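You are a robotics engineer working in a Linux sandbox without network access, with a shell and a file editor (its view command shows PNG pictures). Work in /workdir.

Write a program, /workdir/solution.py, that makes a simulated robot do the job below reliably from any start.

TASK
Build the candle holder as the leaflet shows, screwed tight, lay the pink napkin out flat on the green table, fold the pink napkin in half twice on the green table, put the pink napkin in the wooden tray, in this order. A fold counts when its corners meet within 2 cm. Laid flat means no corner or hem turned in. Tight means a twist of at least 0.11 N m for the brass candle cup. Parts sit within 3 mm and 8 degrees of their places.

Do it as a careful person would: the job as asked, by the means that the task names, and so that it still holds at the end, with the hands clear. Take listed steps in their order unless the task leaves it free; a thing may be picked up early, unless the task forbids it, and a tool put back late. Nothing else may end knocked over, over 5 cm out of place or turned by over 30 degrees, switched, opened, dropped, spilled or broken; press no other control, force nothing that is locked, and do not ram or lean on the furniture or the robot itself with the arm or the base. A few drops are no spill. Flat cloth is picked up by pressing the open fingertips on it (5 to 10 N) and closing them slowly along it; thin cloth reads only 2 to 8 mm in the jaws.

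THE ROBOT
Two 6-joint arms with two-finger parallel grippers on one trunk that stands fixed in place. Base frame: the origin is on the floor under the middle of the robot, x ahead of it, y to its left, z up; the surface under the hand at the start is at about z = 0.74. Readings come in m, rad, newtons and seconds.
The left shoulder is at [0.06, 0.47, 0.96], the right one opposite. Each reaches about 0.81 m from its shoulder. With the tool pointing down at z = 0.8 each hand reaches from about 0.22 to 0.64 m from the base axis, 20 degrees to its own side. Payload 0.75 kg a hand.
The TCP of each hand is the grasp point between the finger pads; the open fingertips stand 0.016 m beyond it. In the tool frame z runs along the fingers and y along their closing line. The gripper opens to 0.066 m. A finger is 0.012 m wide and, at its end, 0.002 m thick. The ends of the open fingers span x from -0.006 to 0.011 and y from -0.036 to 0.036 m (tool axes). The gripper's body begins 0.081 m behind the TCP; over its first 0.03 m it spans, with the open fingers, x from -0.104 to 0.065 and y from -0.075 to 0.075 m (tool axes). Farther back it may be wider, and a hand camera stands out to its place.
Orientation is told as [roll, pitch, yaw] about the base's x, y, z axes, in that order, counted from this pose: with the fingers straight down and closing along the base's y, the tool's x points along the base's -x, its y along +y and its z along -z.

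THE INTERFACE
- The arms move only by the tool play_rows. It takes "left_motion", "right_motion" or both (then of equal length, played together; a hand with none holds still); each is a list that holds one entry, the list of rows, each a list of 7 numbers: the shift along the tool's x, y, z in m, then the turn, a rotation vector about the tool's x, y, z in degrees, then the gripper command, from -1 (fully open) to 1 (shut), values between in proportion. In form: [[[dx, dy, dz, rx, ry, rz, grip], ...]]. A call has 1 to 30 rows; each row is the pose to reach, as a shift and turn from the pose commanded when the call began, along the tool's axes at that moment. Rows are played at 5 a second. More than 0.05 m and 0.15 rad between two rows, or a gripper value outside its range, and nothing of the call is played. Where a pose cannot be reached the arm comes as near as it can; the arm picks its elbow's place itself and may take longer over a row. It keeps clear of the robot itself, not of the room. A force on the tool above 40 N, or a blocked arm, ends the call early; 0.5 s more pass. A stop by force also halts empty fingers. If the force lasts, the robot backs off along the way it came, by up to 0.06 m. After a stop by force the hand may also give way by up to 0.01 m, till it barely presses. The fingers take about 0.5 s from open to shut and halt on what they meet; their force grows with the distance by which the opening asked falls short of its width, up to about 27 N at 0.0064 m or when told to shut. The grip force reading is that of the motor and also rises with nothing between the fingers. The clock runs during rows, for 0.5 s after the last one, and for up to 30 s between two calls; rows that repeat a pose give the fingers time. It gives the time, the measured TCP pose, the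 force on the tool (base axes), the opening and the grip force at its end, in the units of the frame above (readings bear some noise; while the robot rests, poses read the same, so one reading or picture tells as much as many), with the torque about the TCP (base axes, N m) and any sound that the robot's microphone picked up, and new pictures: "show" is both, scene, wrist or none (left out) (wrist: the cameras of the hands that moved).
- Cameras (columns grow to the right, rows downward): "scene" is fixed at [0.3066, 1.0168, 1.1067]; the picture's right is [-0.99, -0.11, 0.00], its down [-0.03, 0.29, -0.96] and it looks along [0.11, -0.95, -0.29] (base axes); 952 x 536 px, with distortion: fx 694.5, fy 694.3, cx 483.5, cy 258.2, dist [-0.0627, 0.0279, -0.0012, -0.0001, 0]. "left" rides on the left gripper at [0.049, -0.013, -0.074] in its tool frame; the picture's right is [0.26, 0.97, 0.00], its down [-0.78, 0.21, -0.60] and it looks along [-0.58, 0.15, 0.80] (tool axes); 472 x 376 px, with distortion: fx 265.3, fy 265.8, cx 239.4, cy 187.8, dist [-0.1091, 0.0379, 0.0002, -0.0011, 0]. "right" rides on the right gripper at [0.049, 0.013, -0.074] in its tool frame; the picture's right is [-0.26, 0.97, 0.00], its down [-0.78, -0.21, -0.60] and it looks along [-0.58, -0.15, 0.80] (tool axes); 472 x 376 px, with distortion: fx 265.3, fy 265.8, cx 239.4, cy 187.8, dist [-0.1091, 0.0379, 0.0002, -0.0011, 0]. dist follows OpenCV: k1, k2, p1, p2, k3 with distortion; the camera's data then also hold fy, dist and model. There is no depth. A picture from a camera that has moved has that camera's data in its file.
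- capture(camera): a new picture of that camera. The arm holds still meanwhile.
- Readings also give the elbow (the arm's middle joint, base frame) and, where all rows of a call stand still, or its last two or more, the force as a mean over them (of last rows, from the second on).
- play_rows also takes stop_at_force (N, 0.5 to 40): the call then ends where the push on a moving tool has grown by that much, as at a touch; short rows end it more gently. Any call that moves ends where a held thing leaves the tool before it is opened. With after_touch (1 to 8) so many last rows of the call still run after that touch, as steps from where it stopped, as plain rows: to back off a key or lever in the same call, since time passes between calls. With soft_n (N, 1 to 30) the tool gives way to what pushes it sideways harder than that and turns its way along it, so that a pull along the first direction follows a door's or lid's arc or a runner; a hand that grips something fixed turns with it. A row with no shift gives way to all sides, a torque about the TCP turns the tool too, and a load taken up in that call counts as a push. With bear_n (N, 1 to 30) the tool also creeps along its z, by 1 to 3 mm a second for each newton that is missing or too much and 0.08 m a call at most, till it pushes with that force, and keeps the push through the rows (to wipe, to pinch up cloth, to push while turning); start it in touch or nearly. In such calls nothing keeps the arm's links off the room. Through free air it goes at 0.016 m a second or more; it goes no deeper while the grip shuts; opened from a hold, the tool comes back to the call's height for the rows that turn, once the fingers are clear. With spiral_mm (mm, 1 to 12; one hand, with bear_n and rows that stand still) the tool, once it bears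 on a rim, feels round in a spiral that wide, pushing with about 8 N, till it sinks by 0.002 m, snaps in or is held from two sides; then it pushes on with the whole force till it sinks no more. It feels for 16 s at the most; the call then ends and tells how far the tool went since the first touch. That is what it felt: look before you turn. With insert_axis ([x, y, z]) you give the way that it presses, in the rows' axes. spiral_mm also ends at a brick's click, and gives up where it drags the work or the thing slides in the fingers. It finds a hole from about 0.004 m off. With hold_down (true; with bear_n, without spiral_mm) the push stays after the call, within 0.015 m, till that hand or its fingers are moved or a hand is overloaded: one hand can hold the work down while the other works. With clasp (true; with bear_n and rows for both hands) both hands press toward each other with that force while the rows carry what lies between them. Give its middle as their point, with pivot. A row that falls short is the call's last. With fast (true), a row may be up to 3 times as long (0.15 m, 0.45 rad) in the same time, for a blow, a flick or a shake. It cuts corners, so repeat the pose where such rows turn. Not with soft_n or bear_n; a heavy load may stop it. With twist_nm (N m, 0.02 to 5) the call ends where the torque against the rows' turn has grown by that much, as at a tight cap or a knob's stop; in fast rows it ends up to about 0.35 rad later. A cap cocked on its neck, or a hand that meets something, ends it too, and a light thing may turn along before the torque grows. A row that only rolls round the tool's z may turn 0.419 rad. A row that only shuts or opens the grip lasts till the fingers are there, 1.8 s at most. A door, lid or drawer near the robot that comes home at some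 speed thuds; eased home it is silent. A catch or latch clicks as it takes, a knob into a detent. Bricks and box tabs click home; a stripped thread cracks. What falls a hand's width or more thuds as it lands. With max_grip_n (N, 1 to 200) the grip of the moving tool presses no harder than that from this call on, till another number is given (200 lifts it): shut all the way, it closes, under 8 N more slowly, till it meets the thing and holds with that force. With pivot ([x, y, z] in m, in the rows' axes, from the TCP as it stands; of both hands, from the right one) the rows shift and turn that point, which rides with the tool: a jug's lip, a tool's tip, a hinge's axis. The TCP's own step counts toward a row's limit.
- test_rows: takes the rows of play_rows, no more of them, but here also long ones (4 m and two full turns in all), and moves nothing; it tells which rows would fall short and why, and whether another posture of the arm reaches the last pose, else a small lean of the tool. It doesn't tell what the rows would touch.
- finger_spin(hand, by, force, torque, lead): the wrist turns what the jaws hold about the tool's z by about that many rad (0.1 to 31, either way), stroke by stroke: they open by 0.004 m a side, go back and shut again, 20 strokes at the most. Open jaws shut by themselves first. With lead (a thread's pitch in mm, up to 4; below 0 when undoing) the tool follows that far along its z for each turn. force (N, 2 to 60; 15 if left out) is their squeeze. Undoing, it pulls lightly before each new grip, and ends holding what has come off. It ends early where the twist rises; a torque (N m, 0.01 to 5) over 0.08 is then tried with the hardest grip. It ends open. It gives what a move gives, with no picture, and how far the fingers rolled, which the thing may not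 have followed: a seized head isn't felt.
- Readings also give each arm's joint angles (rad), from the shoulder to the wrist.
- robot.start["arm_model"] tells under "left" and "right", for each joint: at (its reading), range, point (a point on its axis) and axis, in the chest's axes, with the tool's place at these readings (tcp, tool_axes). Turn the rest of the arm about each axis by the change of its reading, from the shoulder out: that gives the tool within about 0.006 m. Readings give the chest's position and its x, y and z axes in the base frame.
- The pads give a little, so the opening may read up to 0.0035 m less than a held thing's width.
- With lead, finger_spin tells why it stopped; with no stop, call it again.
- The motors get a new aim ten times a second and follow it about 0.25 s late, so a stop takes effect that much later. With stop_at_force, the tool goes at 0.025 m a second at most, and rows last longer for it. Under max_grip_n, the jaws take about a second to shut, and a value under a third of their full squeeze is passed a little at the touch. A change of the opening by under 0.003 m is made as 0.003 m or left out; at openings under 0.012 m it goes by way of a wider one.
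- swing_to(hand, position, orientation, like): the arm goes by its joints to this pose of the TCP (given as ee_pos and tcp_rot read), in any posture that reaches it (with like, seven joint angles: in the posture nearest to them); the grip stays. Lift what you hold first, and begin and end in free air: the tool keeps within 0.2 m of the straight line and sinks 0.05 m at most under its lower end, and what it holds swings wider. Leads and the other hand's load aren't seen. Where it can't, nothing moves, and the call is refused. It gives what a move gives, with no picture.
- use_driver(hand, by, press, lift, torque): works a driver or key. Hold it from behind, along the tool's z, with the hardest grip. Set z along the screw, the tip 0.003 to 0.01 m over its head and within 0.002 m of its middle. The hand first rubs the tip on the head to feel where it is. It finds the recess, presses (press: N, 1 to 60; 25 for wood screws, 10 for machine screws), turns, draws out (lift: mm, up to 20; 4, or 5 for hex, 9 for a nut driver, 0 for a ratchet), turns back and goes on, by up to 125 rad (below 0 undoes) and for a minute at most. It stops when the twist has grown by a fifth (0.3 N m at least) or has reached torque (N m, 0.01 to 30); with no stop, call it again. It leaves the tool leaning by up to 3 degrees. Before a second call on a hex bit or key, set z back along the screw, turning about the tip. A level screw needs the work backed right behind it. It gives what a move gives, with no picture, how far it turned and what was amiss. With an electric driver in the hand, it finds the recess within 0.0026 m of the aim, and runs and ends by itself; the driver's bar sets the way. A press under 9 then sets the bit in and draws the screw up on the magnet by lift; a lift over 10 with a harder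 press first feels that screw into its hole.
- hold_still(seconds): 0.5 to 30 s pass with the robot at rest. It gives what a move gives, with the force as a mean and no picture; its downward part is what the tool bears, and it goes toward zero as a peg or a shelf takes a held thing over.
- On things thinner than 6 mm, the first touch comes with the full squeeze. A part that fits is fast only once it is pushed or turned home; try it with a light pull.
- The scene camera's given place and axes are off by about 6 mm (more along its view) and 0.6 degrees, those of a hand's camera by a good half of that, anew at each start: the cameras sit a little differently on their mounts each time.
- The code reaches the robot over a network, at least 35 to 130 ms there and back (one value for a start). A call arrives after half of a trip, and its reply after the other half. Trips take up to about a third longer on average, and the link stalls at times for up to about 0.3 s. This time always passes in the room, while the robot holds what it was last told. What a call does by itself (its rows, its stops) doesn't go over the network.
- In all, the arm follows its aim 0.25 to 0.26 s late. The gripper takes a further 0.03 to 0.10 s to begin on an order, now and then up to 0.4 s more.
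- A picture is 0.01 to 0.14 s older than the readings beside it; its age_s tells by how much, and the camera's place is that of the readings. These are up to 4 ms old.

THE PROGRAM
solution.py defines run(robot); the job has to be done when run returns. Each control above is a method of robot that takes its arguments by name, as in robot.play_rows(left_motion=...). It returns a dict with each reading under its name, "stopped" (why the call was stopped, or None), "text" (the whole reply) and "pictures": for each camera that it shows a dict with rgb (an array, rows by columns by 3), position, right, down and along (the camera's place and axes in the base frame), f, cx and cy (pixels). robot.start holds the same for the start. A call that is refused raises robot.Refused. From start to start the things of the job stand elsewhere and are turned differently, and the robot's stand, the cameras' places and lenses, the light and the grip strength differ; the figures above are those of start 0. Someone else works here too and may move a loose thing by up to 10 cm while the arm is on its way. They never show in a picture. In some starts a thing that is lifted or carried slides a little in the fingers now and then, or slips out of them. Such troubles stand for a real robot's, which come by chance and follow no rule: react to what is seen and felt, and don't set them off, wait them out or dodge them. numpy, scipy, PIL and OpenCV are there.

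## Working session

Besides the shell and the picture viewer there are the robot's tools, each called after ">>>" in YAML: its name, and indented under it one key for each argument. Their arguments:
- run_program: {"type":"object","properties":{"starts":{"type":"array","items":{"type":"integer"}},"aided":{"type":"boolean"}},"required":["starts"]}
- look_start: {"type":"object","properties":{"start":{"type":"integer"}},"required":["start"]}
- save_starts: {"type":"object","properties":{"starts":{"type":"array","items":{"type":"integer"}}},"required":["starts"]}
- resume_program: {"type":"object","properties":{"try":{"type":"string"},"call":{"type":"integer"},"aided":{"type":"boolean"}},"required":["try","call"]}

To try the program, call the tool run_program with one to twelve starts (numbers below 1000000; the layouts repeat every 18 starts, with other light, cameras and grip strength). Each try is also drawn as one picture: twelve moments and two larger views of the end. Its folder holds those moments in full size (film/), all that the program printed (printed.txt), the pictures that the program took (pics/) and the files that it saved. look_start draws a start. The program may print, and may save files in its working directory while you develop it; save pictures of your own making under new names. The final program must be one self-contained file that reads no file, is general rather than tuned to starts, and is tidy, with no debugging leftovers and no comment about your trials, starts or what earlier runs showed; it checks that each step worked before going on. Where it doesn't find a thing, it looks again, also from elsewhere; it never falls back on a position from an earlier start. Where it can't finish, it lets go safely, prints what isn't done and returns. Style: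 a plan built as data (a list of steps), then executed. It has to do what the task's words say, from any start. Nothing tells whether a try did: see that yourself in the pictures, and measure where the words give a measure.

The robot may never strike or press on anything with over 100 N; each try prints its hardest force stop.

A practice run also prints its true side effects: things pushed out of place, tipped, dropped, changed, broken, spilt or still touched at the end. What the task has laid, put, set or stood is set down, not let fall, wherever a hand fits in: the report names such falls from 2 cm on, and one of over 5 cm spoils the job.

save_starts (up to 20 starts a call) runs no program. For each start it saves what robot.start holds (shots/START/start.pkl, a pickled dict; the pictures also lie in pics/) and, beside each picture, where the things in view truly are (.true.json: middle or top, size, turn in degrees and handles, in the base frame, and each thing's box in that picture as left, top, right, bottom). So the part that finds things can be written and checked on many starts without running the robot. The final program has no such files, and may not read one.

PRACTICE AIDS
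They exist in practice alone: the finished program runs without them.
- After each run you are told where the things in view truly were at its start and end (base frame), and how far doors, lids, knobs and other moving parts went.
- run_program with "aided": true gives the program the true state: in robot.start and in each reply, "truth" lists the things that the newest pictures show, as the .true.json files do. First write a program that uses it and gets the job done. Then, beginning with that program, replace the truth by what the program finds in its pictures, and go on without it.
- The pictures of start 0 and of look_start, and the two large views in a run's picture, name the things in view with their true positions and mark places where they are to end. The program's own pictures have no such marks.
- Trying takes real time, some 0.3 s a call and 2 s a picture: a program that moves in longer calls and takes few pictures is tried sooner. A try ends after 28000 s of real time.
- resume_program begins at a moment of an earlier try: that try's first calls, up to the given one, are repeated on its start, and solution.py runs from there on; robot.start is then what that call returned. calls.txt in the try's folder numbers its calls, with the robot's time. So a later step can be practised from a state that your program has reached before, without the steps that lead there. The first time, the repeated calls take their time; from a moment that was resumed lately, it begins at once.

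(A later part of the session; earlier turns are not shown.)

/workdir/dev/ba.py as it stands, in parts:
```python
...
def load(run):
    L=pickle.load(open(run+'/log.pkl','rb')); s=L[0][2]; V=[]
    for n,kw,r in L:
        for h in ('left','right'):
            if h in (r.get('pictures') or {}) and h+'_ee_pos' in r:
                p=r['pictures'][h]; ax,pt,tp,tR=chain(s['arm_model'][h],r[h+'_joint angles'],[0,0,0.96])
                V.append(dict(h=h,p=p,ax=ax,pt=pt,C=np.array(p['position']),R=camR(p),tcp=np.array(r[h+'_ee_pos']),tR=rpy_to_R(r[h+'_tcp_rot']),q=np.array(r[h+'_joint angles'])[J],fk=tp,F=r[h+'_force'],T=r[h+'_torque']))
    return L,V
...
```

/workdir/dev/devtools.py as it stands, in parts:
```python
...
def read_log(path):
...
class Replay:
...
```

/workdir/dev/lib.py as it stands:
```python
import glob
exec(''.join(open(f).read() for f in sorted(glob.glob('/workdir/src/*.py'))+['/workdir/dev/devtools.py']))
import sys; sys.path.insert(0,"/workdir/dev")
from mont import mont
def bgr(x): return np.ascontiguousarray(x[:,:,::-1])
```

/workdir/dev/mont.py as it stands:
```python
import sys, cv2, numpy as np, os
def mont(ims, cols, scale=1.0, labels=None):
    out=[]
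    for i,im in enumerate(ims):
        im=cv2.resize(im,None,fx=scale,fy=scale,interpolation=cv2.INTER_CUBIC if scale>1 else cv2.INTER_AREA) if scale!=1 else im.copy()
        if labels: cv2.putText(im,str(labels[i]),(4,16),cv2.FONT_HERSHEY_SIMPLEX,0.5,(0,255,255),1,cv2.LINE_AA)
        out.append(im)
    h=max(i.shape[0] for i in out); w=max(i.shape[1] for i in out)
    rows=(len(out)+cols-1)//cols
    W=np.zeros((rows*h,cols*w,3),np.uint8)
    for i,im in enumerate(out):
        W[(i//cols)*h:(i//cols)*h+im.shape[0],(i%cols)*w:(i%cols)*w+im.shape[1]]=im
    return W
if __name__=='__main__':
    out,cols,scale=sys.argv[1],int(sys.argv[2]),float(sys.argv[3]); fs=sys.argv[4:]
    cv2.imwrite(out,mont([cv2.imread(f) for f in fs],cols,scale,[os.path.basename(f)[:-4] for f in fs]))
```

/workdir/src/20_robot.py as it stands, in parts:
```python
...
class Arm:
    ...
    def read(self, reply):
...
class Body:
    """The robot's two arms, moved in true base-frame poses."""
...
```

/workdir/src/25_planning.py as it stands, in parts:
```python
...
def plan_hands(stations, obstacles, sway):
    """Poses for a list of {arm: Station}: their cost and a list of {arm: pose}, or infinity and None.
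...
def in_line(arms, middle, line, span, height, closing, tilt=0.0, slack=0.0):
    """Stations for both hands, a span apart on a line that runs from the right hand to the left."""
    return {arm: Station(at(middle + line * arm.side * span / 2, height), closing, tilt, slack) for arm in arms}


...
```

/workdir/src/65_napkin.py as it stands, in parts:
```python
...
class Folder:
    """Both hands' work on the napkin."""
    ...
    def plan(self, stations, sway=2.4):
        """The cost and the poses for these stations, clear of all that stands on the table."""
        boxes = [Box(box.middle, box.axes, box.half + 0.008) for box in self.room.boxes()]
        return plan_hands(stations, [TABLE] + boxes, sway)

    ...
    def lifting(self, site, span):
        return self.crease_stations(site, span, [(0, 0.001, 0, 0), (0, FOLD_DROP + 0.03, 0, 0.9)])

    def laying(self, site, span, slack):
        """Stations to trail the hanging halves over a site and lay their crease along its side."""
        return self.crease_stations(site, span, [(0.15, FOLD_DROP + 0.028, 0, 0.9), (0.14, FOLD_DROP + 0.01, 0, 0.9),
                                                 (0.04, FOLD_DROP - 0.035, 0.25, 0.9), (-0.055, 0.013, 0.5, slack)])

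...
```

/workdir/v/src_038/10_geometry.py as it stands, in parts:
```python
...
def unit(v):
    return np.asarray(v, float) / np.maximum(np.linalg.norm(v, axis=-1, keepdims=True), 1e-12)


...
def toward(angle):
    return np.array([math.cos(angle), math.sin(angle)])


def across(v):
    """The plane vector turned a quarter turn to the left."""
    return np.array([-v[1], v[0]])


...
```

```bash
cd /workdir; cat > dev/q2.py <<'E'
exec(open('/workdir/dev/lib.py').read())
L=read_log('runs/038_start11'); body=Body(Replay(L[0][2]))
f=Folder.__new__(Folder); f.body=body; f.plan=lambda st,sway=2.4: plan_hands(st,[TABLE],sway)
def lean(p,a):
    return round(math.asin(np.clip(-p[a][1][:2,2]@unit(p[a][0][:2]-sum(q[0][:2] for q in p.values())/2),-1,1)),1)
for ang in (0,0.2,0.3,0.4,0.5,0.7,0.9):
  print('angle',ang)
  for y in (-0.04,0,0.04,0.08,0.12):
    row=[]
    for x in (0.38,0.41,0.44,0.47):
        c=np.array([x,y]); s=''
        st=[in_line(body.arms,c,across(toward(ang)),span,0.001,ang) for span in (0.084,0.054)]
        cost,p=f.plan(st,0)
        s+=(str([lean(p[0],a) for a in body.arms]) if p else '[  -  -  ]')
        cost,p=f.plan(f.lifting((c,ang+math.pi/2),-0.128),0)
        s+=' '+(str([lean(p[0],a) for a in body.arms]) if p else '[  -  -  ]')
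        row.append(s.ljust(24))
    print(y,*row,sep=' | ')
E
python3 dev/q2.py
```

```text
angle 0
-0.04 | [0.4, 0.5] [  -  -  ]    | [0.4, 0.5] [  -  -  ]    | [0.4, 0.5] [  -  -  ]    | [0.4, 0.5] [  -  -  ]   
0 | [0.5, 0.4] [  -  -  ]    | [0.5, 0.4] [  -  -  ]    | [0.5, 0.4] [  -  -  ]    | [0.5, 0.4] [  -  -  ]   
0.04 | [0.5, 0.4] [-0.0, 0.2]   | [0.5, 0.4] [-0.1, 0.3]   | [0.5, 0.4] [-0.3, 0.6]   | [0.5, 0.4] [  -  -  ]   
0.08 | [0.5, 0.4] [0.2, 0.4]    | [0.5, 0.4] [-0.1, 0.4]   | [0.5, 0.4] [-0.1, 0.6]   | [0.4, 0.5] [  -  -  ]   
0.12 | [0.5, 0.4] [  -  -  ]    | [0.4, 0.5] [  -  -  ]    | [0.3, 0.6] [  -  -  ]    | [  -  -  ] [  -  -  ]   
angle 0.2
-0.04 | [0.5, 0.4] [  -  -  ]    | [0.5, 0.4] [  -  -  ]    | [0.5, 0.4] [  -  -  ]    | [0.5, 0.4] [  -  -  ]   
0 | [0.5, 0.4] [  -  -  ]    | [0.5, 0.4] [  -  -  ]    | [0.5, 0.4] [  -  -  ]    | [0.5, 0.4] [  -  -  ]   
0.04 | [0.5, 0.4] [0.1, 0.1]    | [0.5, 0.4] [-0.1, 0.3]   | [0.5, 0.4] [-0.2, 0.5]   | [0.4, 0.5] [  -  -  ]   
0.08 | [0.5, 0.4] [0.1, 0.1]    | [0.5, 0.4] [-0.0, 0.2]   | [0.4, 0.5] [-0.0, 0.3]   | [  -  -  ] [-0.2, 0.5]  
0.12 | [0.4, 0.5] [0.1, 0.5]    | [0.3, 0.6] [-0.0, 0.6]   | [  -  -  ] [  -  -  ]    | [  -  -  ] [  -  -  ]   
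angle 0.3
-0.04 | [0.5, 0.4] [  -  -  ]    | [0.5, 0.4] [  -  -  ]    | [0.5, 0.4] [  -  -  ]    | [0.5, 0.4] [  -  -  ]   
0 | [0.5, 0.4] [  -  -  ]    | [0.5, 0.4] [  -  -  ]    | [0.5, 0.4] [  -  -  ]    | [0.5, 0.4] [  -  -  ]   
0.04 | [0.4, 0.5] [0.1, 0.1]    | [0.5, 0.4] [-0.0, 0.2]   | [0.5, 0.4] [-0.2, 0.5]   | [0.4, 0.7] [  -  -  ]   
0.08 | [0.4, 0.5] [0.1, 0.1]    | [0.5, 0.4] [-0.0, 0.2]   | [  -  -  ] [-0.0, 0.2]   | [  -  -  ] [-0.2, 0.5]  
0.12 | [0.4, 0.5] [0.2, 0.4]    | [  -  -  ] [0.2, 0.4]    | [  -  -  ] [0.1, 0.5]    | [  -  -  ] [-0.0, 0.6]  
angle 0.4
-0.04 | [0.5, 0.4] [  -  -  ]    | [0.5, 0.4] [  -  -  ]    | [0.5, 0.4] [  -  -  ]    | [0.5, 0.4] [  -  -  ]   
0 | [0.4, 0.5] [  -  -  ]    | [0.5, 0.4] [  -  -  ]    | [0.5, 0.4] [  -  -  ]    | [0.5, 0.4] [  -  -  ]   
0.04 | [0.4, 0.5] [0.1, 0.1]    | [0.4, 0.5] [0.1, 0.1]    | [0.5, 0.4] [-0.2, 0.5]   | [  -  -  ] [  -  -  ]   
0.08 | [0.3, 0.6] [0.3, 0.3]    | [0.4, 0.5] [0.3, 0.3]    | [  -  -  ] [-0.0, 0.2]   | [  -  -  ] [-0.1, 0.3]  
0.12 | [  -  -  ] [0.3, 0.3]    | [  -  -  ] [0.2, 0.4]    | [  -  -  ] [0.2, 0.4]    | [  -  -  ] [0.1, 0.5]   
angle 0.5
-0.04 | [  -  -  ] [  -  -  ]    | [0.5, 0.4] [  -  -  ]    | [0.5, 0.4] [  -  -  ]    | [0.5, 0.4] [  -  -  ]   
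0 | [  -  -  ] [0.1, 0.1]    | [0.4, 0.5] [  -  -  ]    | [0.5, 0.4] [  -  -  ]    | [  -  -  ] [  -  -  ]   
0.04 | [0.3, 0.6] [0.3, 0.3]    | [0.4, 0.5] [0.2, 0.4]    | [  -  -  ] [-0.1, 0.3]   | [  -  -  ] [  -  -  ]   
0.08 | [0.3, 0.6] [0.3, 0.3]    | [  -  -  ] [0.3, 0.3]    | [  -  -  ] [0.2, 0.4]    | [  -  -  ] [-0.1, 0.3]  
0.12 | [  -  -  ] [0.3, 0.3]    | [  -  -  ] [0.3, 0.3]    | [  -  -  ] [0.2, 0.4]    | [  -  -  ] [0.1, 0.5]   
angle 0.7
-0.04 | [0.5, 0.4] [  -  -  ]    | [0.5, 0.4] [  -  -  ]    | [  -  -  ] [  -  -  ]    | [  -  -  ] [  -  -  ]   
0 | [  -  -  ] [0.3, 0.3]    | [  -  -  ] [0.1, 0.1]    | [  -  -  ] [  -  -  ]    | [  -  -  ] [  -  -  ]   
0.04 | [  -  -  ] [0.3, 0.3]    | [  -  -  ] [0.3, 0.3]    | [  -  -  ] [0.2, 0.4]    | [  -  -  ] [  -  -  ]   
0.08 | [  -  -  ] [0.3, 0.3]    | [  -  -  ] [0.3, 0.3]    | [  -  -  ] [0.3, 0.3]    | [  -  -  ] [0.1, 0.5]   
0.12 | [  -  -  ] [0.3, 0.3]    | [  -  -  ] [0.3, 0.3]    | [  -  -  ] [0.2, 0.4]    | [  -  -  ] [0.1, 0.5]   
angle 0.9
-0.04 | [0.3, 0.6] [0.3, 0.3]    | [0.5, 0.4] [  -  -  ]    | [  -  -  ] [  -  -  ]    | [  -  -  ] [  -  -  ]   
0 | [0.3, 0.6] [0.3, 0.3]    | [  -  -  ] [0.3, 0.3]    | [  -  -  ] [  -  -  ]    | [  -  -  ] [  -  -  ]   
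0.04 | [  -  -  ] [0.3, 0.3]    | [  -  -  ] [0.3, 0.3]    | [  -  -  ] [0.3, 0.3]    | [  -  -  ] [  -  -  ]   
0.08 | [  -  -  ] [0.3, 0.3]    | [  -  -  ] [0.3, 0.3]    | [  -  -  ] [0.3, 0.3]    | [  -  -  ] [0.3, 0.3]   
0.12 | [  -  -  ] [0.3, 0.3]    | [  -  -  ] [0.3, 0.3]    | [  -  -  ] [0.2, 0.4]    | [  -  -  ] [0.1, 0.5]   
```

```bash
cd /workdir; cat > dev/q3.py <<'E'
exec(open('/workdir/dev/lib.py').read())
L=read_log('runs/038_start11'); body=Body(Replay(L[0][2]))
f=Folder.__new__(Folder); f.body=body; f.plan=lambda st,sway=2.4: plan_hands(st,[TABLE],sway)
def lean(p,a):
    return round(math.asin(np.clip(-p[a][1][:2,2]@unit(p[a][0][:2]-sum(q[0][:2] for q in p.values())/2),-1,1)),1)
c0=np.array([0.405,0.06]); a0=0.28
for sgn in (1,-1):
 start=(c0,a0-sgn*math.pi/2); span=sgn*0.128
 for d in (0,0.4,0.8,1.3):
  print('sgn',sgn,'delta',d)
  for y in (-0.06,0,0.06):
    row=[]
    for x in (0.34,0.38,0.42,0.46):
        site=np.array([x,y]),start[1]+d; s=''
        mid=(start[0]+site[0]+0.15*toward(site[1]))/2,(start[1]+site[1])/2
        for sway,slack in ((0,0),(0,0.3),(0.1,0.3)):
            c,p=f.plan(f.lifting(start,span)+f.lifting(mid,span)[1:]+f.laying(site,span,slack),sway)
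            s+=(str([lean(p[0],a) for a in body.arms]).replace(' ','').replace('0.','.') if p else '-').ljust(8)
        row.append(s.ljust(24))
    print(y,*row,sep=' | ')
E
python3 dev/q3.py
```

```text
sgn 1 delta 0
-0.06 | -       -       -        | -       -       -        | -       -       -        | -       -       -       
0 | -       -       -        | -       -       [.1,.5]  | -       -       -        | -       -       -       
0.06 | -       -       -        | -       -       -        | -       -       -        | -       -       -       
sgn 1 delta 0.4
-0.06 | -       -       -        | -       -       -        | -       -       -        | -       -       -       
0 | -       -       -        | -       -       [.1,.1]  | -       -       [.1,.5]  | -       -       -       
0.06 | -       -       -        | -       -       -        | -       -       [.1,.5]  | -       [.1,.5] [.1,.5] 
sgn 1 delta 0.8
-0.06 | -       -       -        | -       -       [.1,.5]  | -       -       [.1,.5]  | -       -       -       
0 | -       -       -        | -       -       [.1,.5]  | -       [.1,.5] [.1,.5]  | -       [.1,.5] [.1,.5] 
0.06 | -       -       -        | -       -       [.1,.5]  | -       [.1,.5] [.1,.5]  | -       [.1,.5] [.1,.5] 
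sgn 1 delta 1.3
-0.06 | -       -       -        | -       -       -        | -       -       -        | -       -       -       
0 | -       -       [.1,.5]  | -       -       -        | -       -       -        | -       -       [.1,.5] 
0.06 | -       -       [.1,.5]  | -       -       -        | -       -       [.1,.5]  | -       -       [.1,.5] 
sgn -1 delta 0
-0.06 | -       -       -        | -       -       -        | -       -       -        | -       -       -       
0 | -       -       -        | -       -       -        | -       -       -        | -       -       -       
0.06 | -       -       -        | -       -       -        | -       -       -        | -       -       -       
sgn -1 delta 0.4
-0.06 | -       -       -        | -       -       -        | -       -       -        | -       -       -       
0 | -       -       -        | -       -       -        | -       -       -        | -       -       -       
0.06 | -       -       -        | -       -       -        | -       -       -        | -       -       -       
sgn -1 delta 0.8
-0.06 | -       -       -        | -       -       -        | -       -       -        | -       -       -       
0 | -       -       [.1,.5]  | -       -       -        | -       -       -        | -       -       -       
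0.06 | -       [.1,.5] [.1,.5]  | -       [.1,.5] [.1,.5]  | -       -       -        | -       -       -       
sgn -1 delta 1.3
-0.06 | -       [.1,.5] [.1,.5]  | -       -       [.1,.5]  | -       -       [.1,.5]  | -       -       -       
0 | [.1,.5] [.1,.5] [.1,.5]  | -       [.1,.5] [.1,.5]  | -       -       [.1,.5]  | -       -       [.1,.5] 
0.06 | [.1,.5] [.1,.5] [.1,.5]  | [-.0,.6][.1,.5] [.1,.5]  | -       [.1,.5] [.1,.5]  | -       -       [.1,.5] 
```

```bash
cd /workdir; python3 dev/p4.py 038 | cut -c1-170; python3 - <<'E'
import json,glob
d=json.load(open(glob.glob('/workdir/shots/11/pics/*scene*.true.json')[0]))
for t in (d if isinstance(d,list) else d.get('things',d)):
    if 'napkin' in str(t.get('name')): print(t)
E
```

```text
10 480 flat 0.97 [315 324 323 314] [7 1 4 9] F1 [14. 25.] 0.483 [155 304 153 314] [353 338] [161 326]
     F2 514 [15 47 13 35 10 41] [12  1  1  2] 0.265 [153 138 149 156] [224 196] [173 186] [0.0093, 0.0067] [0.0029, 0.0023]
10 769 flat 0.99 [323 326 323 312] [2 1 6 6] F1 [ 4. 11.] 0.518 [161 305 157 319] [352 349] [170 328]
     F2 803 [14 12 27  4 35 33] [4 2 5 1] 0.264 [157 151 157 162] [227 216] [180 167] [0.0058, 0.0075] [0.0026, 0.0026]
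     C0 828 [ 18 165 174 166 169  64] [48 46  6  6] 0.302 [148 149 187 201] [281 193] [201 221] [0.002] [0.0017]
11 52 flat 0.97 [321 317 318 317] [6 1 6 1] F1 [5. 7.] 0.508 [156 315 154 316] [355 348] [165 329]
11 525 flat 0.96 [295 306 314 311] [11 13  2 17] F1 [ 14. 121.] 0.328 [183 138 115 264] [213 267] [171 294]
12 457 flat 1.0 [328 318 322 327] [1 2 9 2] F1 [ 4. 13.] 0.512 [161 318 156 309] [351 351] [164 327]
     F2 491 [ 52  61  58 103 108  31] [1 1 1 5] 0.29 [191 156 152 139] [248 200] [195 193] [0.0116, 0.0076] [0.0112, 0.0028]
12 606 flat 0.97 [319 326 311 319] [3 2 7 4] F1 [ 6. 11.] 0.505 [160 320 150 312] [359 344] [163 334]
     F2 640 [ 97  61  39  61 133  87] [1 5 1 1] 0.294 [143 170 154 138] [230 193] [226 188] [0.0516, 0.051] [0.0098, 0.0044]
13 397 flat 1.0 [322 324 324 322] [6 1 1 4] F1 [5. 9.] 0.481 [151 308 153 305] [336 348] [158 328]
     F2 431 [37 30 29  7 65 58] [5 1 1 1] 0.269 [143 139 152 182] [239 192] [182 186] [0.0097, 0.0065] [0.0032, 0.0025]
17 437 flat 0.98 [316 325 320 318] [ 1  4 10  2] F1 [18. 45.] 0.49 [160 304 150 297] [350 325] [164 330]
     F2 472 [ 19 150 134 146 128  23] [3 1 1 1] 0.327 [187 155 170 153] [254 215] [214 203] [0.0105, 0.0021] [0.0102, 0.0019]
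17 632 flat 0.97 [317 319 316 286] [6 4 1 4] F1 [ 9. 10.] 0.487 [155 316 156 304] [346 347] [161 328]
     F2 667 [ 71 101  40  32  60  91] [ 8  7 12  1] 0.297 [192 155 157 136] [237 216] [199 195] [0.0078, 0.006] [0.0065, 0.0022]
8 373 flat 0.98 [322 324 323 321] [3 1 1 3] F1 [2. 9.] 0.503 [158 315 155 312] [351 349] [162 327]
     F2 407 [ 30  69  95  81 121  63] [1 1 1 1] 0.284 [161 130 160 163] [235 197] [181 219] [0.0028, 0.0105] [0.0024, 0.0101]
8 679 flat 0.97 [293 321 318 290] [2 1 1 1] F1 [ 2. 36.] 0.495 [160 314 157 309] [346 352] [171 326]
     F2 713 [18 17 34 19 38 35] [ 1  1 16  3] 0.252 [151 138 149 154] [217 201] [168 165] [0.0024, 0.0035] [0.0024, 0.0032]
     C5 737 [22 28 48 21 46 38] [ 6  7 24  8] 0.272 [168 145 145 158] [213 223] [171 180] [0.0056] [0.0021]
{'name': 'pink napkin', 'centre': [0.395, 0.024, 0.756], 'corners': [[0.267, 0.035, 0.761], [0.392, -0.087, 0.741], [0.496, 0.056, 0.751], [0.309, 0.135, 0.741]], 'top_z': 0.796, 'own_corners': [[0.436, 0.031, 0.741], [0.473, -0.026, 0.748], [0.392, -0.087, 0.741], [0.309, 0.135, 0.741]], 'lies_open': 0.31, 'box': [457, 225, 592, 295]}
```

```bash
cd /workdir; cat src/55_holder.py
```

```text
# --------------------------------------------------------------------------------------------
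# Building the candle holder
# --------------------------------------------------------------------------------------------

class Builder:
    """The left hand's work on the candle holder."""

    def __init__(self, body, room):
        self.body, self.room, self.arm = body, room, body.left
        self.held = None        # the part in the fingers
        self.middle = None      # the middle of its underside, in tool axes
        self.axis = None        # and its axis
        self.level = 0.0        # how much higher than it is the holder's place feels to the hand

    def go(self, *path, **options):
        return self.body.go(self.arm, *path, **options)

    def over(self, xy, height, rot):
        """The pose near this orientation that has the fingertips at this height over a place."""
        return self.arm.reaching(at(xy, height), rot) or (at(xy, height) - TIP * rot[:, 2], rot)

    def fly(self, pose, **options):
        """Take the empty hand over everything on the table to a pose."""
        height = max(height for _, _, height in self.room.things()) + 0.035
        here = self.arm.pose
        if norm(pose[0][:2] - here[0][:2]) > 0.02 or norm(turn_of(pose[1] @ here[1].T)) > 0.3:
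            if self.arm.tip[2] < TABLE_Z + height - 0.01:
                self.go(self.over(self.arm.tip, height, here[1]))
            self.body.travel({self.arm: raised(pose, max(0, TABLE_Z + height + TIP - pose[0][2]))}, **options)
        self.go(pose, **options)

    def crowding(self, part, pos, rot):
        """For poses with the fingers round a part: how hemmed in the hand is; infinite where it cannot go."""
        arm = self.arm
        outward = 0.015 * unit((pos - arm.shoulder) * [1, 1, 0])
        hand = [hand_box((pos, rot)), Box(pos + rot @ [0.003, 0, 0], rot, (0.012, part.gap / 2 + 0.008, TIP)),
                Box(pos + rot @ [0, 0, -0.05], rot, (0.03, part.gap / 2 + 0.022, 0.034))]
        open_to_it = arm.reaches(pos, rot) & arm.reaches(pos + outward + 0.04 * UP, rot) & (hand[0].gap(TABLE) > 0)
        cost = np.where(open_to_it, 0.1 * arm.wrist(pos, rot)[:, 5] ** 2, np.inf)
        for box in self.room.boxes(part):
            cost += 400 * np.maximum(0.012 - np.min([own.gap(box) for own in hand], 0), 0)
        return cost

    def grasp_pose(self, part, xy, view=None):
        """The most upright pose that has the fingertips down round a standing part, clear of its neighbours."""
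        yaws, leans = np.meshgrid(np.radians(np.arange(-90, 91, 10)), np.arange(-10, 17) * 0.05)
        rot = np.array([attitude(self.arm.bearing(xy) + yaw, lean) for yaw, lean in zip(yaws.flat, leans.flat)])
        pos = at(xy, part.ledge + 0.005) - rot @ [0.001, 0, TIP - 0.005]
        cost = self.crowding(part, pos, rot) + 6 * np.abs(leans).ravel()
        if view and part.ledge == 0:
            tips = [at(xy) + rot @ [x, y * part.gap / 2, 0] for x in (-0.008, 0, 0.012) for y in (-1.1, -0.9, 0.9, 1.1)]
            cost += 3 * view.sample(is_cloth(view.tint).astype(np.float32), np.array(tips)).mean(0)
        return cheapest(cost, pos, rot, "the " + part.name + " is out of reach")

    def search(self, part):
        """Look for a part over the whole left half of the table."""
        views = []
        for x, y, yaw in ((0.28, 0.40, -0.3), (0.42, 0.42, -1.0), (0.42, 0.25, -0.2), (0.30, 0.18, -0.6), (0.36, 0.05, 0.2)):
            self.fly(self.over((x, y), 0.22, attitude(yaw)), grip=-1)
            views.append(self.body.view(self.arm))
        xy, fit = find_part(views, part.patch, (0.48, 0.22), 0.38, 0.003, others=self.room.others(part))
        say("W search", part.name, xy, fit)
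        if fit < 0.3:
            raise Again("the " + part.name + " is not to be seen")
        self.room.places[part] = xy

    def sight(self, part):
        """Hover over a part until it is seen standing right under the hand. Returns the pose to take it in."""
        view, others = None, self.room.others(part)
        for _ in range(8):
            xy = self.room.places[part]
            rot = self.grasp_pose(part, xy, view)[1]
            self.fly(self.over(xy, 0.11, rot), grip=-1)
            view = self.body.view(self.arm)
            found, fit = find_part([view], part.patch, xy, 0.015, others=others)
            if fit < 0.5:
                found, fit = find_part([view], part.patch, xy, 0.12, 0.002, others=others)
            axis = UP
            if fit > 0.35 and part.profile:
                found, axis, fit = find_stance(view, part, found, others)
            say("W sight", part.name, found, axis[2], round(fit, 2), true_of(self.body, part) - np.r_[found, 0])
            if fit < 0.35:
                self.search(part)
                continue
            self.room.places[part] = found
            pose = self.grasp_pose(part, found, view)
            if norm(found - xy) < 0.012 and axis[2] == 0:
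                self.stand_up(part, found, axis)
            elif norm(found - xy) < 0.012 and norm(turn_of(pose[1] @ rot.T)) < 0.4:
                return pose
        raise Again("the " + part.name + " is not where it was seen")

    def sink(self, pose, heights):
        """Come down to a pose by these heights over it, mending the hand's drift at each."""
        for height in heights:
            self.body.follow({self.arm: [between(self.arm.pose, raised(pose, height), 0.6), raised(pose, height)]})
        for _ in range(3):
            if norm((pose[0] - self.arm.pos)[:2]) > 0.0009:
                self.body.follow({self.arm: [raised(pose, heights[-1])]})

    def shut(self, part):
        """Shut the fingers on a part. Tells whether it is in them; if not, they open again."""
        arm = self.arm
        self.body.still([arm], [grip_for(width) for width in np.linspace(arm.width, part.width - 0.003, 4)[1:]] + [1])
        say("W grip", part.name, arm.width, arm.force)
        if not -0.005 < arm.width - part.width < 0.003:
            self.body.still([arm], [grip_for(part.gap)])
            return False
        self.held = part
        return True

    def close_on(self, part, pose, above, hold, foot, axis):
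        """From above a pose, feel for its ledge with the fingertips, rise by hold and grip the part."""
        arm, body = self.arm, self.body
        body.still([arm], [grip_for(part.gap)])
        self.sink(pose, [above - 0.005])
        self.go(raised(pose, 0.003), speed=0.05)
        body.follow({arm: [raised(pose, -0.001)] * 2}, press=2.0)
        level = arm.pos[2] - pose[0][2]
        say("W touch", part.name, arm.pos - pose[0], arm.force)
        if level > 0.007:
            self.go(raised(pose, above))
            raise Again("a finger came down on something beside the " + part.name)
        body.follow({arm: [raised(pose, level + hold * share) for share in (0, 0.4, 0.8, 1, 1, 1)]})
        if hold > 0.005:
            body.settle({arm: raised(pose, level + hold)}, within=0.0015, tries=2)
        self.note_hold(foot + level * UP, axis)
        if not self.shut(part):
            raise Again("the " + part.name + " is not in the fingers")

    def note_hold(self, foot, axis):
        """Note how a part with this underside and axis sits between the fingers."""
        self.axis = unit(self.arm.rot.T @ axis * [1, 0, 1])
        self.middle = self.arm.rot.T @ (foot - self.arm.pos) * [1, 0, 1]

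    def take(self, part):
        """Find a part and grip it where it stands."""
        pose, seen = self.sight(part), self.room.places[part]
        above = part.height - part.ledge + 0.012
        self.go(raised(pose, above), grip=-1)
        view = self.body.view(self.arm)
        xy, fit = find_stance(view, part, seen, self.room.others(part))[::2] if part.profile else find_part([view], part, seen, 0.012)
        say("W near", part.name, xy, round(fit, 2), xy - seen, true_of(self.body, part) - np.r_[xy, 0])
        if fit < 0.3 or norm(xy - seen) > 0.008:
            raise Again("the " + part.name + " has moved")
        self.close_on(part, (pose[0] + np.r_[xy - seen, 0], pose[1]), above, part.hold - part.ledge, at(xy), UP)
        if part is CUP:
            self.centre_grip()

    def centre_grip(self):
        """Grip the part anew where it stands, if it sits so near an edge of the pads that it could spring out."""
        arm, part, seen = self.arm, self.held, self.see_held()
        off, foot = (seen - self.middle)[0], arm.pos + arm.rot @ seen
        if abs(off) > 0.003:
            self.held = None
            self.body.still([arm], [grip_for(part.gap)])
            self.body.settle({arm: (arm.pos + off * arm.rot[:, 0] * [1, 1, 0], arm.rot)}, tries=2)
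            self.note_hold(foot, UP)
            if not self.shut(part):
                raise Again("the " + part.name + " is not in the fingers")

    def stand_up(self, part, xy, axis):
        """Grip a part that has fallen over aslant from its top end, and set it down upright.

        Where the wrist cannot lean that way, grip it from above and only lay it crosswise to the arm.
        """
        arm = self.arm
        ways = [(way, lean) for way in (1, -1) for lean in (0, 0.65, 0.7, 0.75, 0.8, 0.85, 0.9, 0.95)]
        rot = np.array([attitude(heading(-way * axis), way * lean) for way, lean in ways])
        grasp = at(xy, part.radius) + axis * (part.hold + 0.005 - part.height / 2)
        lowest = np.minimum(0.008 * rot[:, 2, :1], -0.002 * rot[:, 2, :1])
        pos = grasp - rot[:, :, 2] * (TIP + (part.radius + lowest) / rot[:, 2, 2:])
        cost = self.crowding(part, pos, rot) + [4 * abs(lean - 0.8 - 0.1 * way) for way, lean in ways]
        pose = cheapest(cost, pos, rot, "the " + part.name + " lies out of reach")
        self.fly(raised(pose, 0.045), grip=-1)
        seen, pointing, fit = find_stance(self.body.view(arm), part, xy, self.room.others(part))
        say("W lying", part.name, seen, pointing, fit, seen - xy, pose[1][:, 2])
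        if norm(seen - xy) > 0.01 or pointing @ axis < 0.9:
            raise Again("the " + part.name + " does not lie as it seemed to")
        self.close_on(part, (pose[0] + np.r_[seen - xy, 0], pose[1]), 0.045, 0.0005, at(seen, part.radius) - axis * part.height / 2, axis)
        if pose[1][2, 2] < -0.99:
            spot = self.spots_near(part)[0]
            crosswise = arm.pos[2] * UP + np.r_[spot, 0], attitude(arm.bearing(spot) + math.copysign(math.pi / 2, arm.q[5]))
            height = max(height for _, _, height in self.room.things(part)) + 0.015
            self.carry(raised(arm.pose, height), raised(crosswise, height), crosswise, speed=0.1)
            self.room.places[part] = spot
            self.let_go()
        else:
            self.put_aside()

    def held_at(self):
        return self.arm.pos + self.arm.rot @ self.middle

    def see_held(self):
        """Where the held part seems to sit in the fingers, in tool axes."""
        thought = self.held_at()
        xy, fit = find_part([self.body.view(self.arm)], self.held, thought, 0.012, 0.0004, thought[2] - TABLE_Z)
        say("W hand", self.held.name, self.arm.rot.T @ np.r_[xy - thought[:2], 0], round(fit, 2))
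        if fit < 0.3:
            raise Again("the " + self.held.name + " sits askew in the fingers")
        return self.middle + self.arm.rot.T @ np.r_[xy - thought[:2], 0] * [1, 0, 1]

    def holding(self, xy, base, yaw):
        """The pose that has the held part upright, with its underside at this height over a place."""
        rot = attitude(yaw)
        swing = np.cross(rot @ self.axis, UP)
        rot = turn(unit(swing) * math.asin(norm(swing))) @ rot
        return at(xy, base) - rot @ self.middle, rot

    def check_held(self):
        if self.arm.width < self.held.width - 0.005:
            part, self.held = self.held, None
            self.room.places[FOOT if part in self.room.built else part] = self.held_at()[:2]
            raise Again("the " + part.name + " has slipped out")

    def carry(self, *path, **options):
        """Move with the held part, and make sure that it is still there."""
        for _ in range(3):
            stopped = self.go(*path, **options)
            self.check_held()
            if not stopped:
                return
            path = path[-1:]
        raise Again("the arm is held up")

    def bring(self, xy, base, yaw):
        """Carry the held part over whatever is in the way, to a height over a place."""
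        arm, part, start = self.arm, self.held, self.held_at()
        radius = COLLAR.radius if part in self.room.built else max(part.radius, 0.045)
        line = np.linspace(start[:2], xy, 30)
        height = max([0.012] + [height + 0.012 for place, own, height in self.room.things(part)
                                if np.linalg.norm(line - place, axis=1).min() < own + radius])
        path = [self.holding(start, height, yaw_of(arm.rot)), self.holding(xy, height, yaw)]
        if (arm.rot @ self.axis)[2] > 0.9 and arm.follows(*path):
            self.carry(path[0], speed=0.08)
            self.carry(path[1], self.holding(xy, base, yaw), speed=0.15)
            return
        height = max(height for _, _, height in self.room.things()) + 0.04
        self.carry(raised(arm.pose, height), speed=0.1)
        self.body.travel({arm: self.holding(xy, height, yaw)}, speed=0.15)
        self.check_held()
        self.carry(self.holding(xy, height, yaw), self.holding(xy, base, yaw), speed=0.1)

    def let_go(self):
        """Open the fingers a little and lift them off the part."""
        arm, part = self.arm, self.held
        self.body.follow({arm: [arm.pose] * 2})
        self.body.still([arm], [grip_for(width) for width in np.linspace(part.width, part.gap, 3)])
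        self.held = None
        self.go(raised(arm.pose, part.height - part.hold + 0.015), speed=0.08)

    def put(self, spots):
        """Set the held part down at one of these spots, the earlier the better. Returns the table's felt height."""
        arm, part = self.arm, self.held
        yaws = np.radians(np.arange(-180, 180, 20))
        poses = [self.holding(xy, 0, arm.bearing(xy) + yaw) for xy in spots for yaw in yaws]
        pos, rot = map(np.array, zip(*poses))
        cost = self.crowding(part, pos, rot) + 0.03 * np.repeat(np.arange(len(spots)), len(yaws))
        pos, rot = cheapest(cost + 0.1 * np.abs(arm.wrist(pos, rot)[:, 5] - arm.q[5]), pos, rot, "no free spot is in reach")
        xy, yaw = (pos + rot @ self.middle)[:2], yaw_of(rot)
        self.bring(xy, 0.012, yaw)
        self.carry(self.holding(xy, 0.002, yaw), speed=0.03)
        self.body.follow({arm: [self.holding(xy, -0.002, yaw)] * 2}, press=2.0)
        place = self.held_at()
        say("W put", part.name, place, arm.force, rot[:, 2])
        self.room.places[FOOT if part in self.room.built else part] = place[:2]
        self.let_go()
        return place[2] - TABLE_Z

    def spots_near(self, part):
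        here, radius = self.held_at()[:2], COLLAR.radius if part in self.room.built else max(part.radius, 0.045)
        return self.room.free_spots(self.arm, part, radius, lambda xy: -np.linalg.norm(xy - here, axis=1))

    def put_aside(self):
        self.put(self.spots_near(self.held))

    def sites(self, part):
        """Spots for the holder: as far from the napkin's side of the table as there is room."""
        here = self.room.places[FOOT]
        return self.room.free_spots(self.arm, part, COLLAR.radius, lambda xy: xy[:, 1] - 0.25 * np.linalg.norm(xy - here, axis=1))

    def set_foot(self):
        self.take(FOOT)
        self.level = self.put(self.sites(FOOT))
        self.room.built.append(FOOT)

    def find_stud(self, part):
        """Find the stud by a part on it, from opposite sides so that the errors of the views cancel."""
        arm, base = self.arm, part.seat + self.level
        for _ in range(3):
            xy, views = self.room.places[FOOT], []
            self.fly(self.over(xy, max(0.105, base + part.height + 0.02), attitude(arm.bearing(xy) + math.pi / 2)), grip=-1)
            for swing in (0, math.pi):
                if swing:
                    self.body.roll(arm, swing)
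                views.append(self.body.view(arm))
            (a, fit_a), (b, fit_b) = (find_part([view], part, xy, 0.02, 0.0005, base) for view in views)
            say("W stack", part.name, (a + b) / 2, a - b, round(min(fit_a, fit_b), 2), true_of(self.body, part) - np.r_[(a + b) / 2, 0])
            if min(fit_a, fit_b) > 0.5 and norm(a - b) < 0.008 and norm(a + b - 2 * xy) < 0.025:
                self.room.places[FOOT] = (a + b) / 2
                return True
            xy, fit = find_part(views, part, xy, 0.13, 0.002, base)
            if fit < 0.4 or part not in self.room.built:
                return False
            self.room.places[FOOT] = xy
        return False

    def look_at_holder(self):
        """Find the holder anew, by the uppermost of its broad parts."""
        if not self.find_stud([part for part in self.room.built if not part.profile][-1]):
            raise Again("the holder is not to be seen")

    def holder_is_below(self):
        """Whether the holder shows past the held part."""
        part, covers = (COLLAR, (is_red, is_brass)) if COLLAR in self.room.built else (FOOT, (is_teal,))
        xy, fit = find_part([self.body.view(self.arm)], part, self.room.places[FOOT], 0.01, 0.002, part.seat + self.level, covers)
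        say("W check", xy - self.room.places[FOOT], round(fit, 2))
        return fit > 0.25

    def over_stud(self, part):
        return norm(self.room.places[part] - self.room.places[FOOT]) < 0.01

    def enter(self, part, rim):
        """Take a part to the holder and start it over the stud's top or into the cup's mouth, at the height rim."""
        arm, body = self.arm, self.body
        self.take(part)
        if self.axis[2] > -0.999:
            self.put_aside()
            self.take(part)
        seen = self.see_held()
        if part is not CANDLE:      # too little of it shows between the fingers
            self.middle = seen
        xy, start, rim = self.room.places[FOOT], self.held_at()[:2], rim + self.level
        yaw = arm.bearing(xy)
        self.bring(xy + min(0.11, norm(start - xy)) * unit(start - xy), rim + 0.02, yaw)
        if norm(self.see_held() - seen) > (0.009 if part is CANDLE else 0.003):
            raise Again("the " + part.name + " has shifted in the fingers")
        self.carry(self.holding(xy, rim + 0.02, yaw), speed=0.12)
        if not self.holder_is_below():
            raise Again("the holder has moved")
        pose = self.holding(xy, rim, yaw)
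        self.sink(pose, [0.012, 0.007, 0.004])
        self.check_held()
        body.view(arm)
        say("W above", "true off", true_of(body, part) - true_of(body, FOOT) - np.r_[self.held_at()[:2] - xy, self.held_at()[2] - TABLE_Z - self.level], "believed", self.held_at() - at(xy, rim))
        self.carry(raised(pose, -0.006), speed=0.02, rest=1)
        say("W tried", self.held_at() - at(xy, rim), arm.force)
        if self.held_at()[2] > TABLE_Z + rim - 0.003:
            body.still([arm], [1] * 5, bear_n=5, spiral_mm=4)
            say("W spiral", self.held_at() - at(xy, rim), arm.force)
        off = self.held_at() - at(xy, rim)
        if off[2] > -0.003 or norm(off[:2]) > 0.009 or (part is CUP and off[2] < -0.011):
            self.carry(raised(pose, 0.025), speed=0.05)
            raise Again("the " + part.name + " does not go on")

    def seat(self, part, rim):
        """Put a part on the holder, lower it until it rests, and see that it sits there."""
        if not self.over_stud(part):
            self.enter(part, rim)
            xy, yaw = self.held_at()[:2], yaw_of(self.arm.rot)
            self.carry(self.holding(xy, part.seat + self.level + 0.002, yaw), speed=0.04)
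            self.body.follow({self.arm: [self.holding(xy, part.seat + self.level - 0.001, yaw)] * 2}, press=2.0)
            level = self.held_at()[2] - TABLE_Z - part.seat
            say("W seat", part.name, round(level - self.level, 4), round(level, 4), self.arm.force)
            if level - self.level > 0.006:
                self.carry(self.holding(xy, rim + self.level + 0.025, yaw), speed=0.04)
                raise Again("the " + part.name + " does not come to rest in its place")
            self.room.places[FOOT] = self.room.places[part] = self.held_at()[:2]
            self.level = level
            self.let_go()
        if not self.find_stud(part):
            self.search(part)
            raise Again("the " + part.name + " is not in its place")
        self.room.built.append(part)

    def thread(self, part):
        self.seat(part, FOOT.height)

    def stand_candle(self):
        self.seat(CANDLE, CUP.seat + CUP.height)

    def bear_down(self, force):
        self.body.follow({self.arm: [self.arm.pose] * 2}, press=force)

    def grip_cup(self, xy):
        """With open fingers round the cup on its stud, take hold of it well above the dish."""
        pose = at(xy, self.level + CUP.seat + 0.002 + CUP.hold + TIP), attitude(yaw_of(self.arm.rot))
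        self.body.settle({self.arm: pose}, tries=2)
        if self.shut(CUP):
            return
        self.look_at_holder()
        if norm(self.room.places[FOOT] - xy) > 0.008:
            self.room.places[CUP] = self.room.places[FOOT]
            raise Again("the holder has moved")
        self.search(CUP)
        raise Again("the candle cup has left the stud")

    def screw_cup(self):
        """Screw the cup down, bearing on it so that the foot does not turn along, until the twist is high."""
        arm, body, turned, slipped = self.arm, self.body, 0.0, 0
        if self.over_stud(CUP):
            xy = self.room.places[FOOT]
            self.fly(self.over(xy, 0.105, attitude(arm.bearing(xy))), grip=grip_for(CUP.gap))
            self.grip_cup(xy)
            turned = 8.0
        else:
            self.enter(CUP, FOOT.height)
        for _ in range(18):
            if arm.q[5] < -1.7:
                self.held, xy = None, arm.pos[:2]
                self.room.places[FOOT] = self.room.places[CUP] = xy
                self.bear_down(0)
                body.still([arm], [grip_for(CUP.width + 0.01)] * 2)
                body.roll(arm, arm.q[5] - 2.6)
                self.grip_cup(xy)
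            self.bear_down(6 if turned < 17 else 9)
            before = arm.q[5]
            stopped = body.roll(arm, min(2.2, arm.q[5] + 2.1), 0.12, twist_nm=0.08)
            turned += before - arm.q[5]
            body.view(arm)
            say("W turn", round(turned, 2), arm.torque[2], arm.force[2], round(arm.tip[2] - TABLE_Z, 4), true_of(body, CUP), [body.robot.truth[n]["yaw"] for n in ("birch foot", "brass candle cup")])
            if stopped and turned > 8:
                self.bear_down(10)
                stopped = body.roll(arm, 0.45, 0.03, twist_nm=0.16)
                body.view(arm)
                say("W tight", bool(stopped), arm.torque[2], arm.force[2], [body.robot.truth[n]["yaw"] for n in ("birch foot", "brass candle cup")])
                slipped += turned > 17
                if (stopped or slipped == 3) and abs(arm.width - CUP.width) < 0.005:
                    break
        else:
            self.let_go()
            raise Failed("the candle cup does not get tight")
        self.bear_down(0)
        self.room.places[FOOT] = arm.pos[:2]
        self.room.built.append(CUP)
        self.note_hold(at(arm.pos, self.level), UP)

    def clear_holder(self):
        """Move the holder by its cup if that leaves more room for the napkin, and let go of it."""
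        if self.held:
            sites = self.sites(CUP)
            if sites[0][1] > self.room.places[FOOT][1] + 0.03:
                self.level = self.put(sites)
            else:
                self.let_go()
        self.look_at_holder()

    def recover(self):
        """After a mishap, set down what is held and make sure where the holder stands."""
        if self.held:
            self.put_aside()
        if self.room.built and not any(self.over_stud(part) for part in PARTS if part not in self.room.built):
            self.look_at_holder()
```

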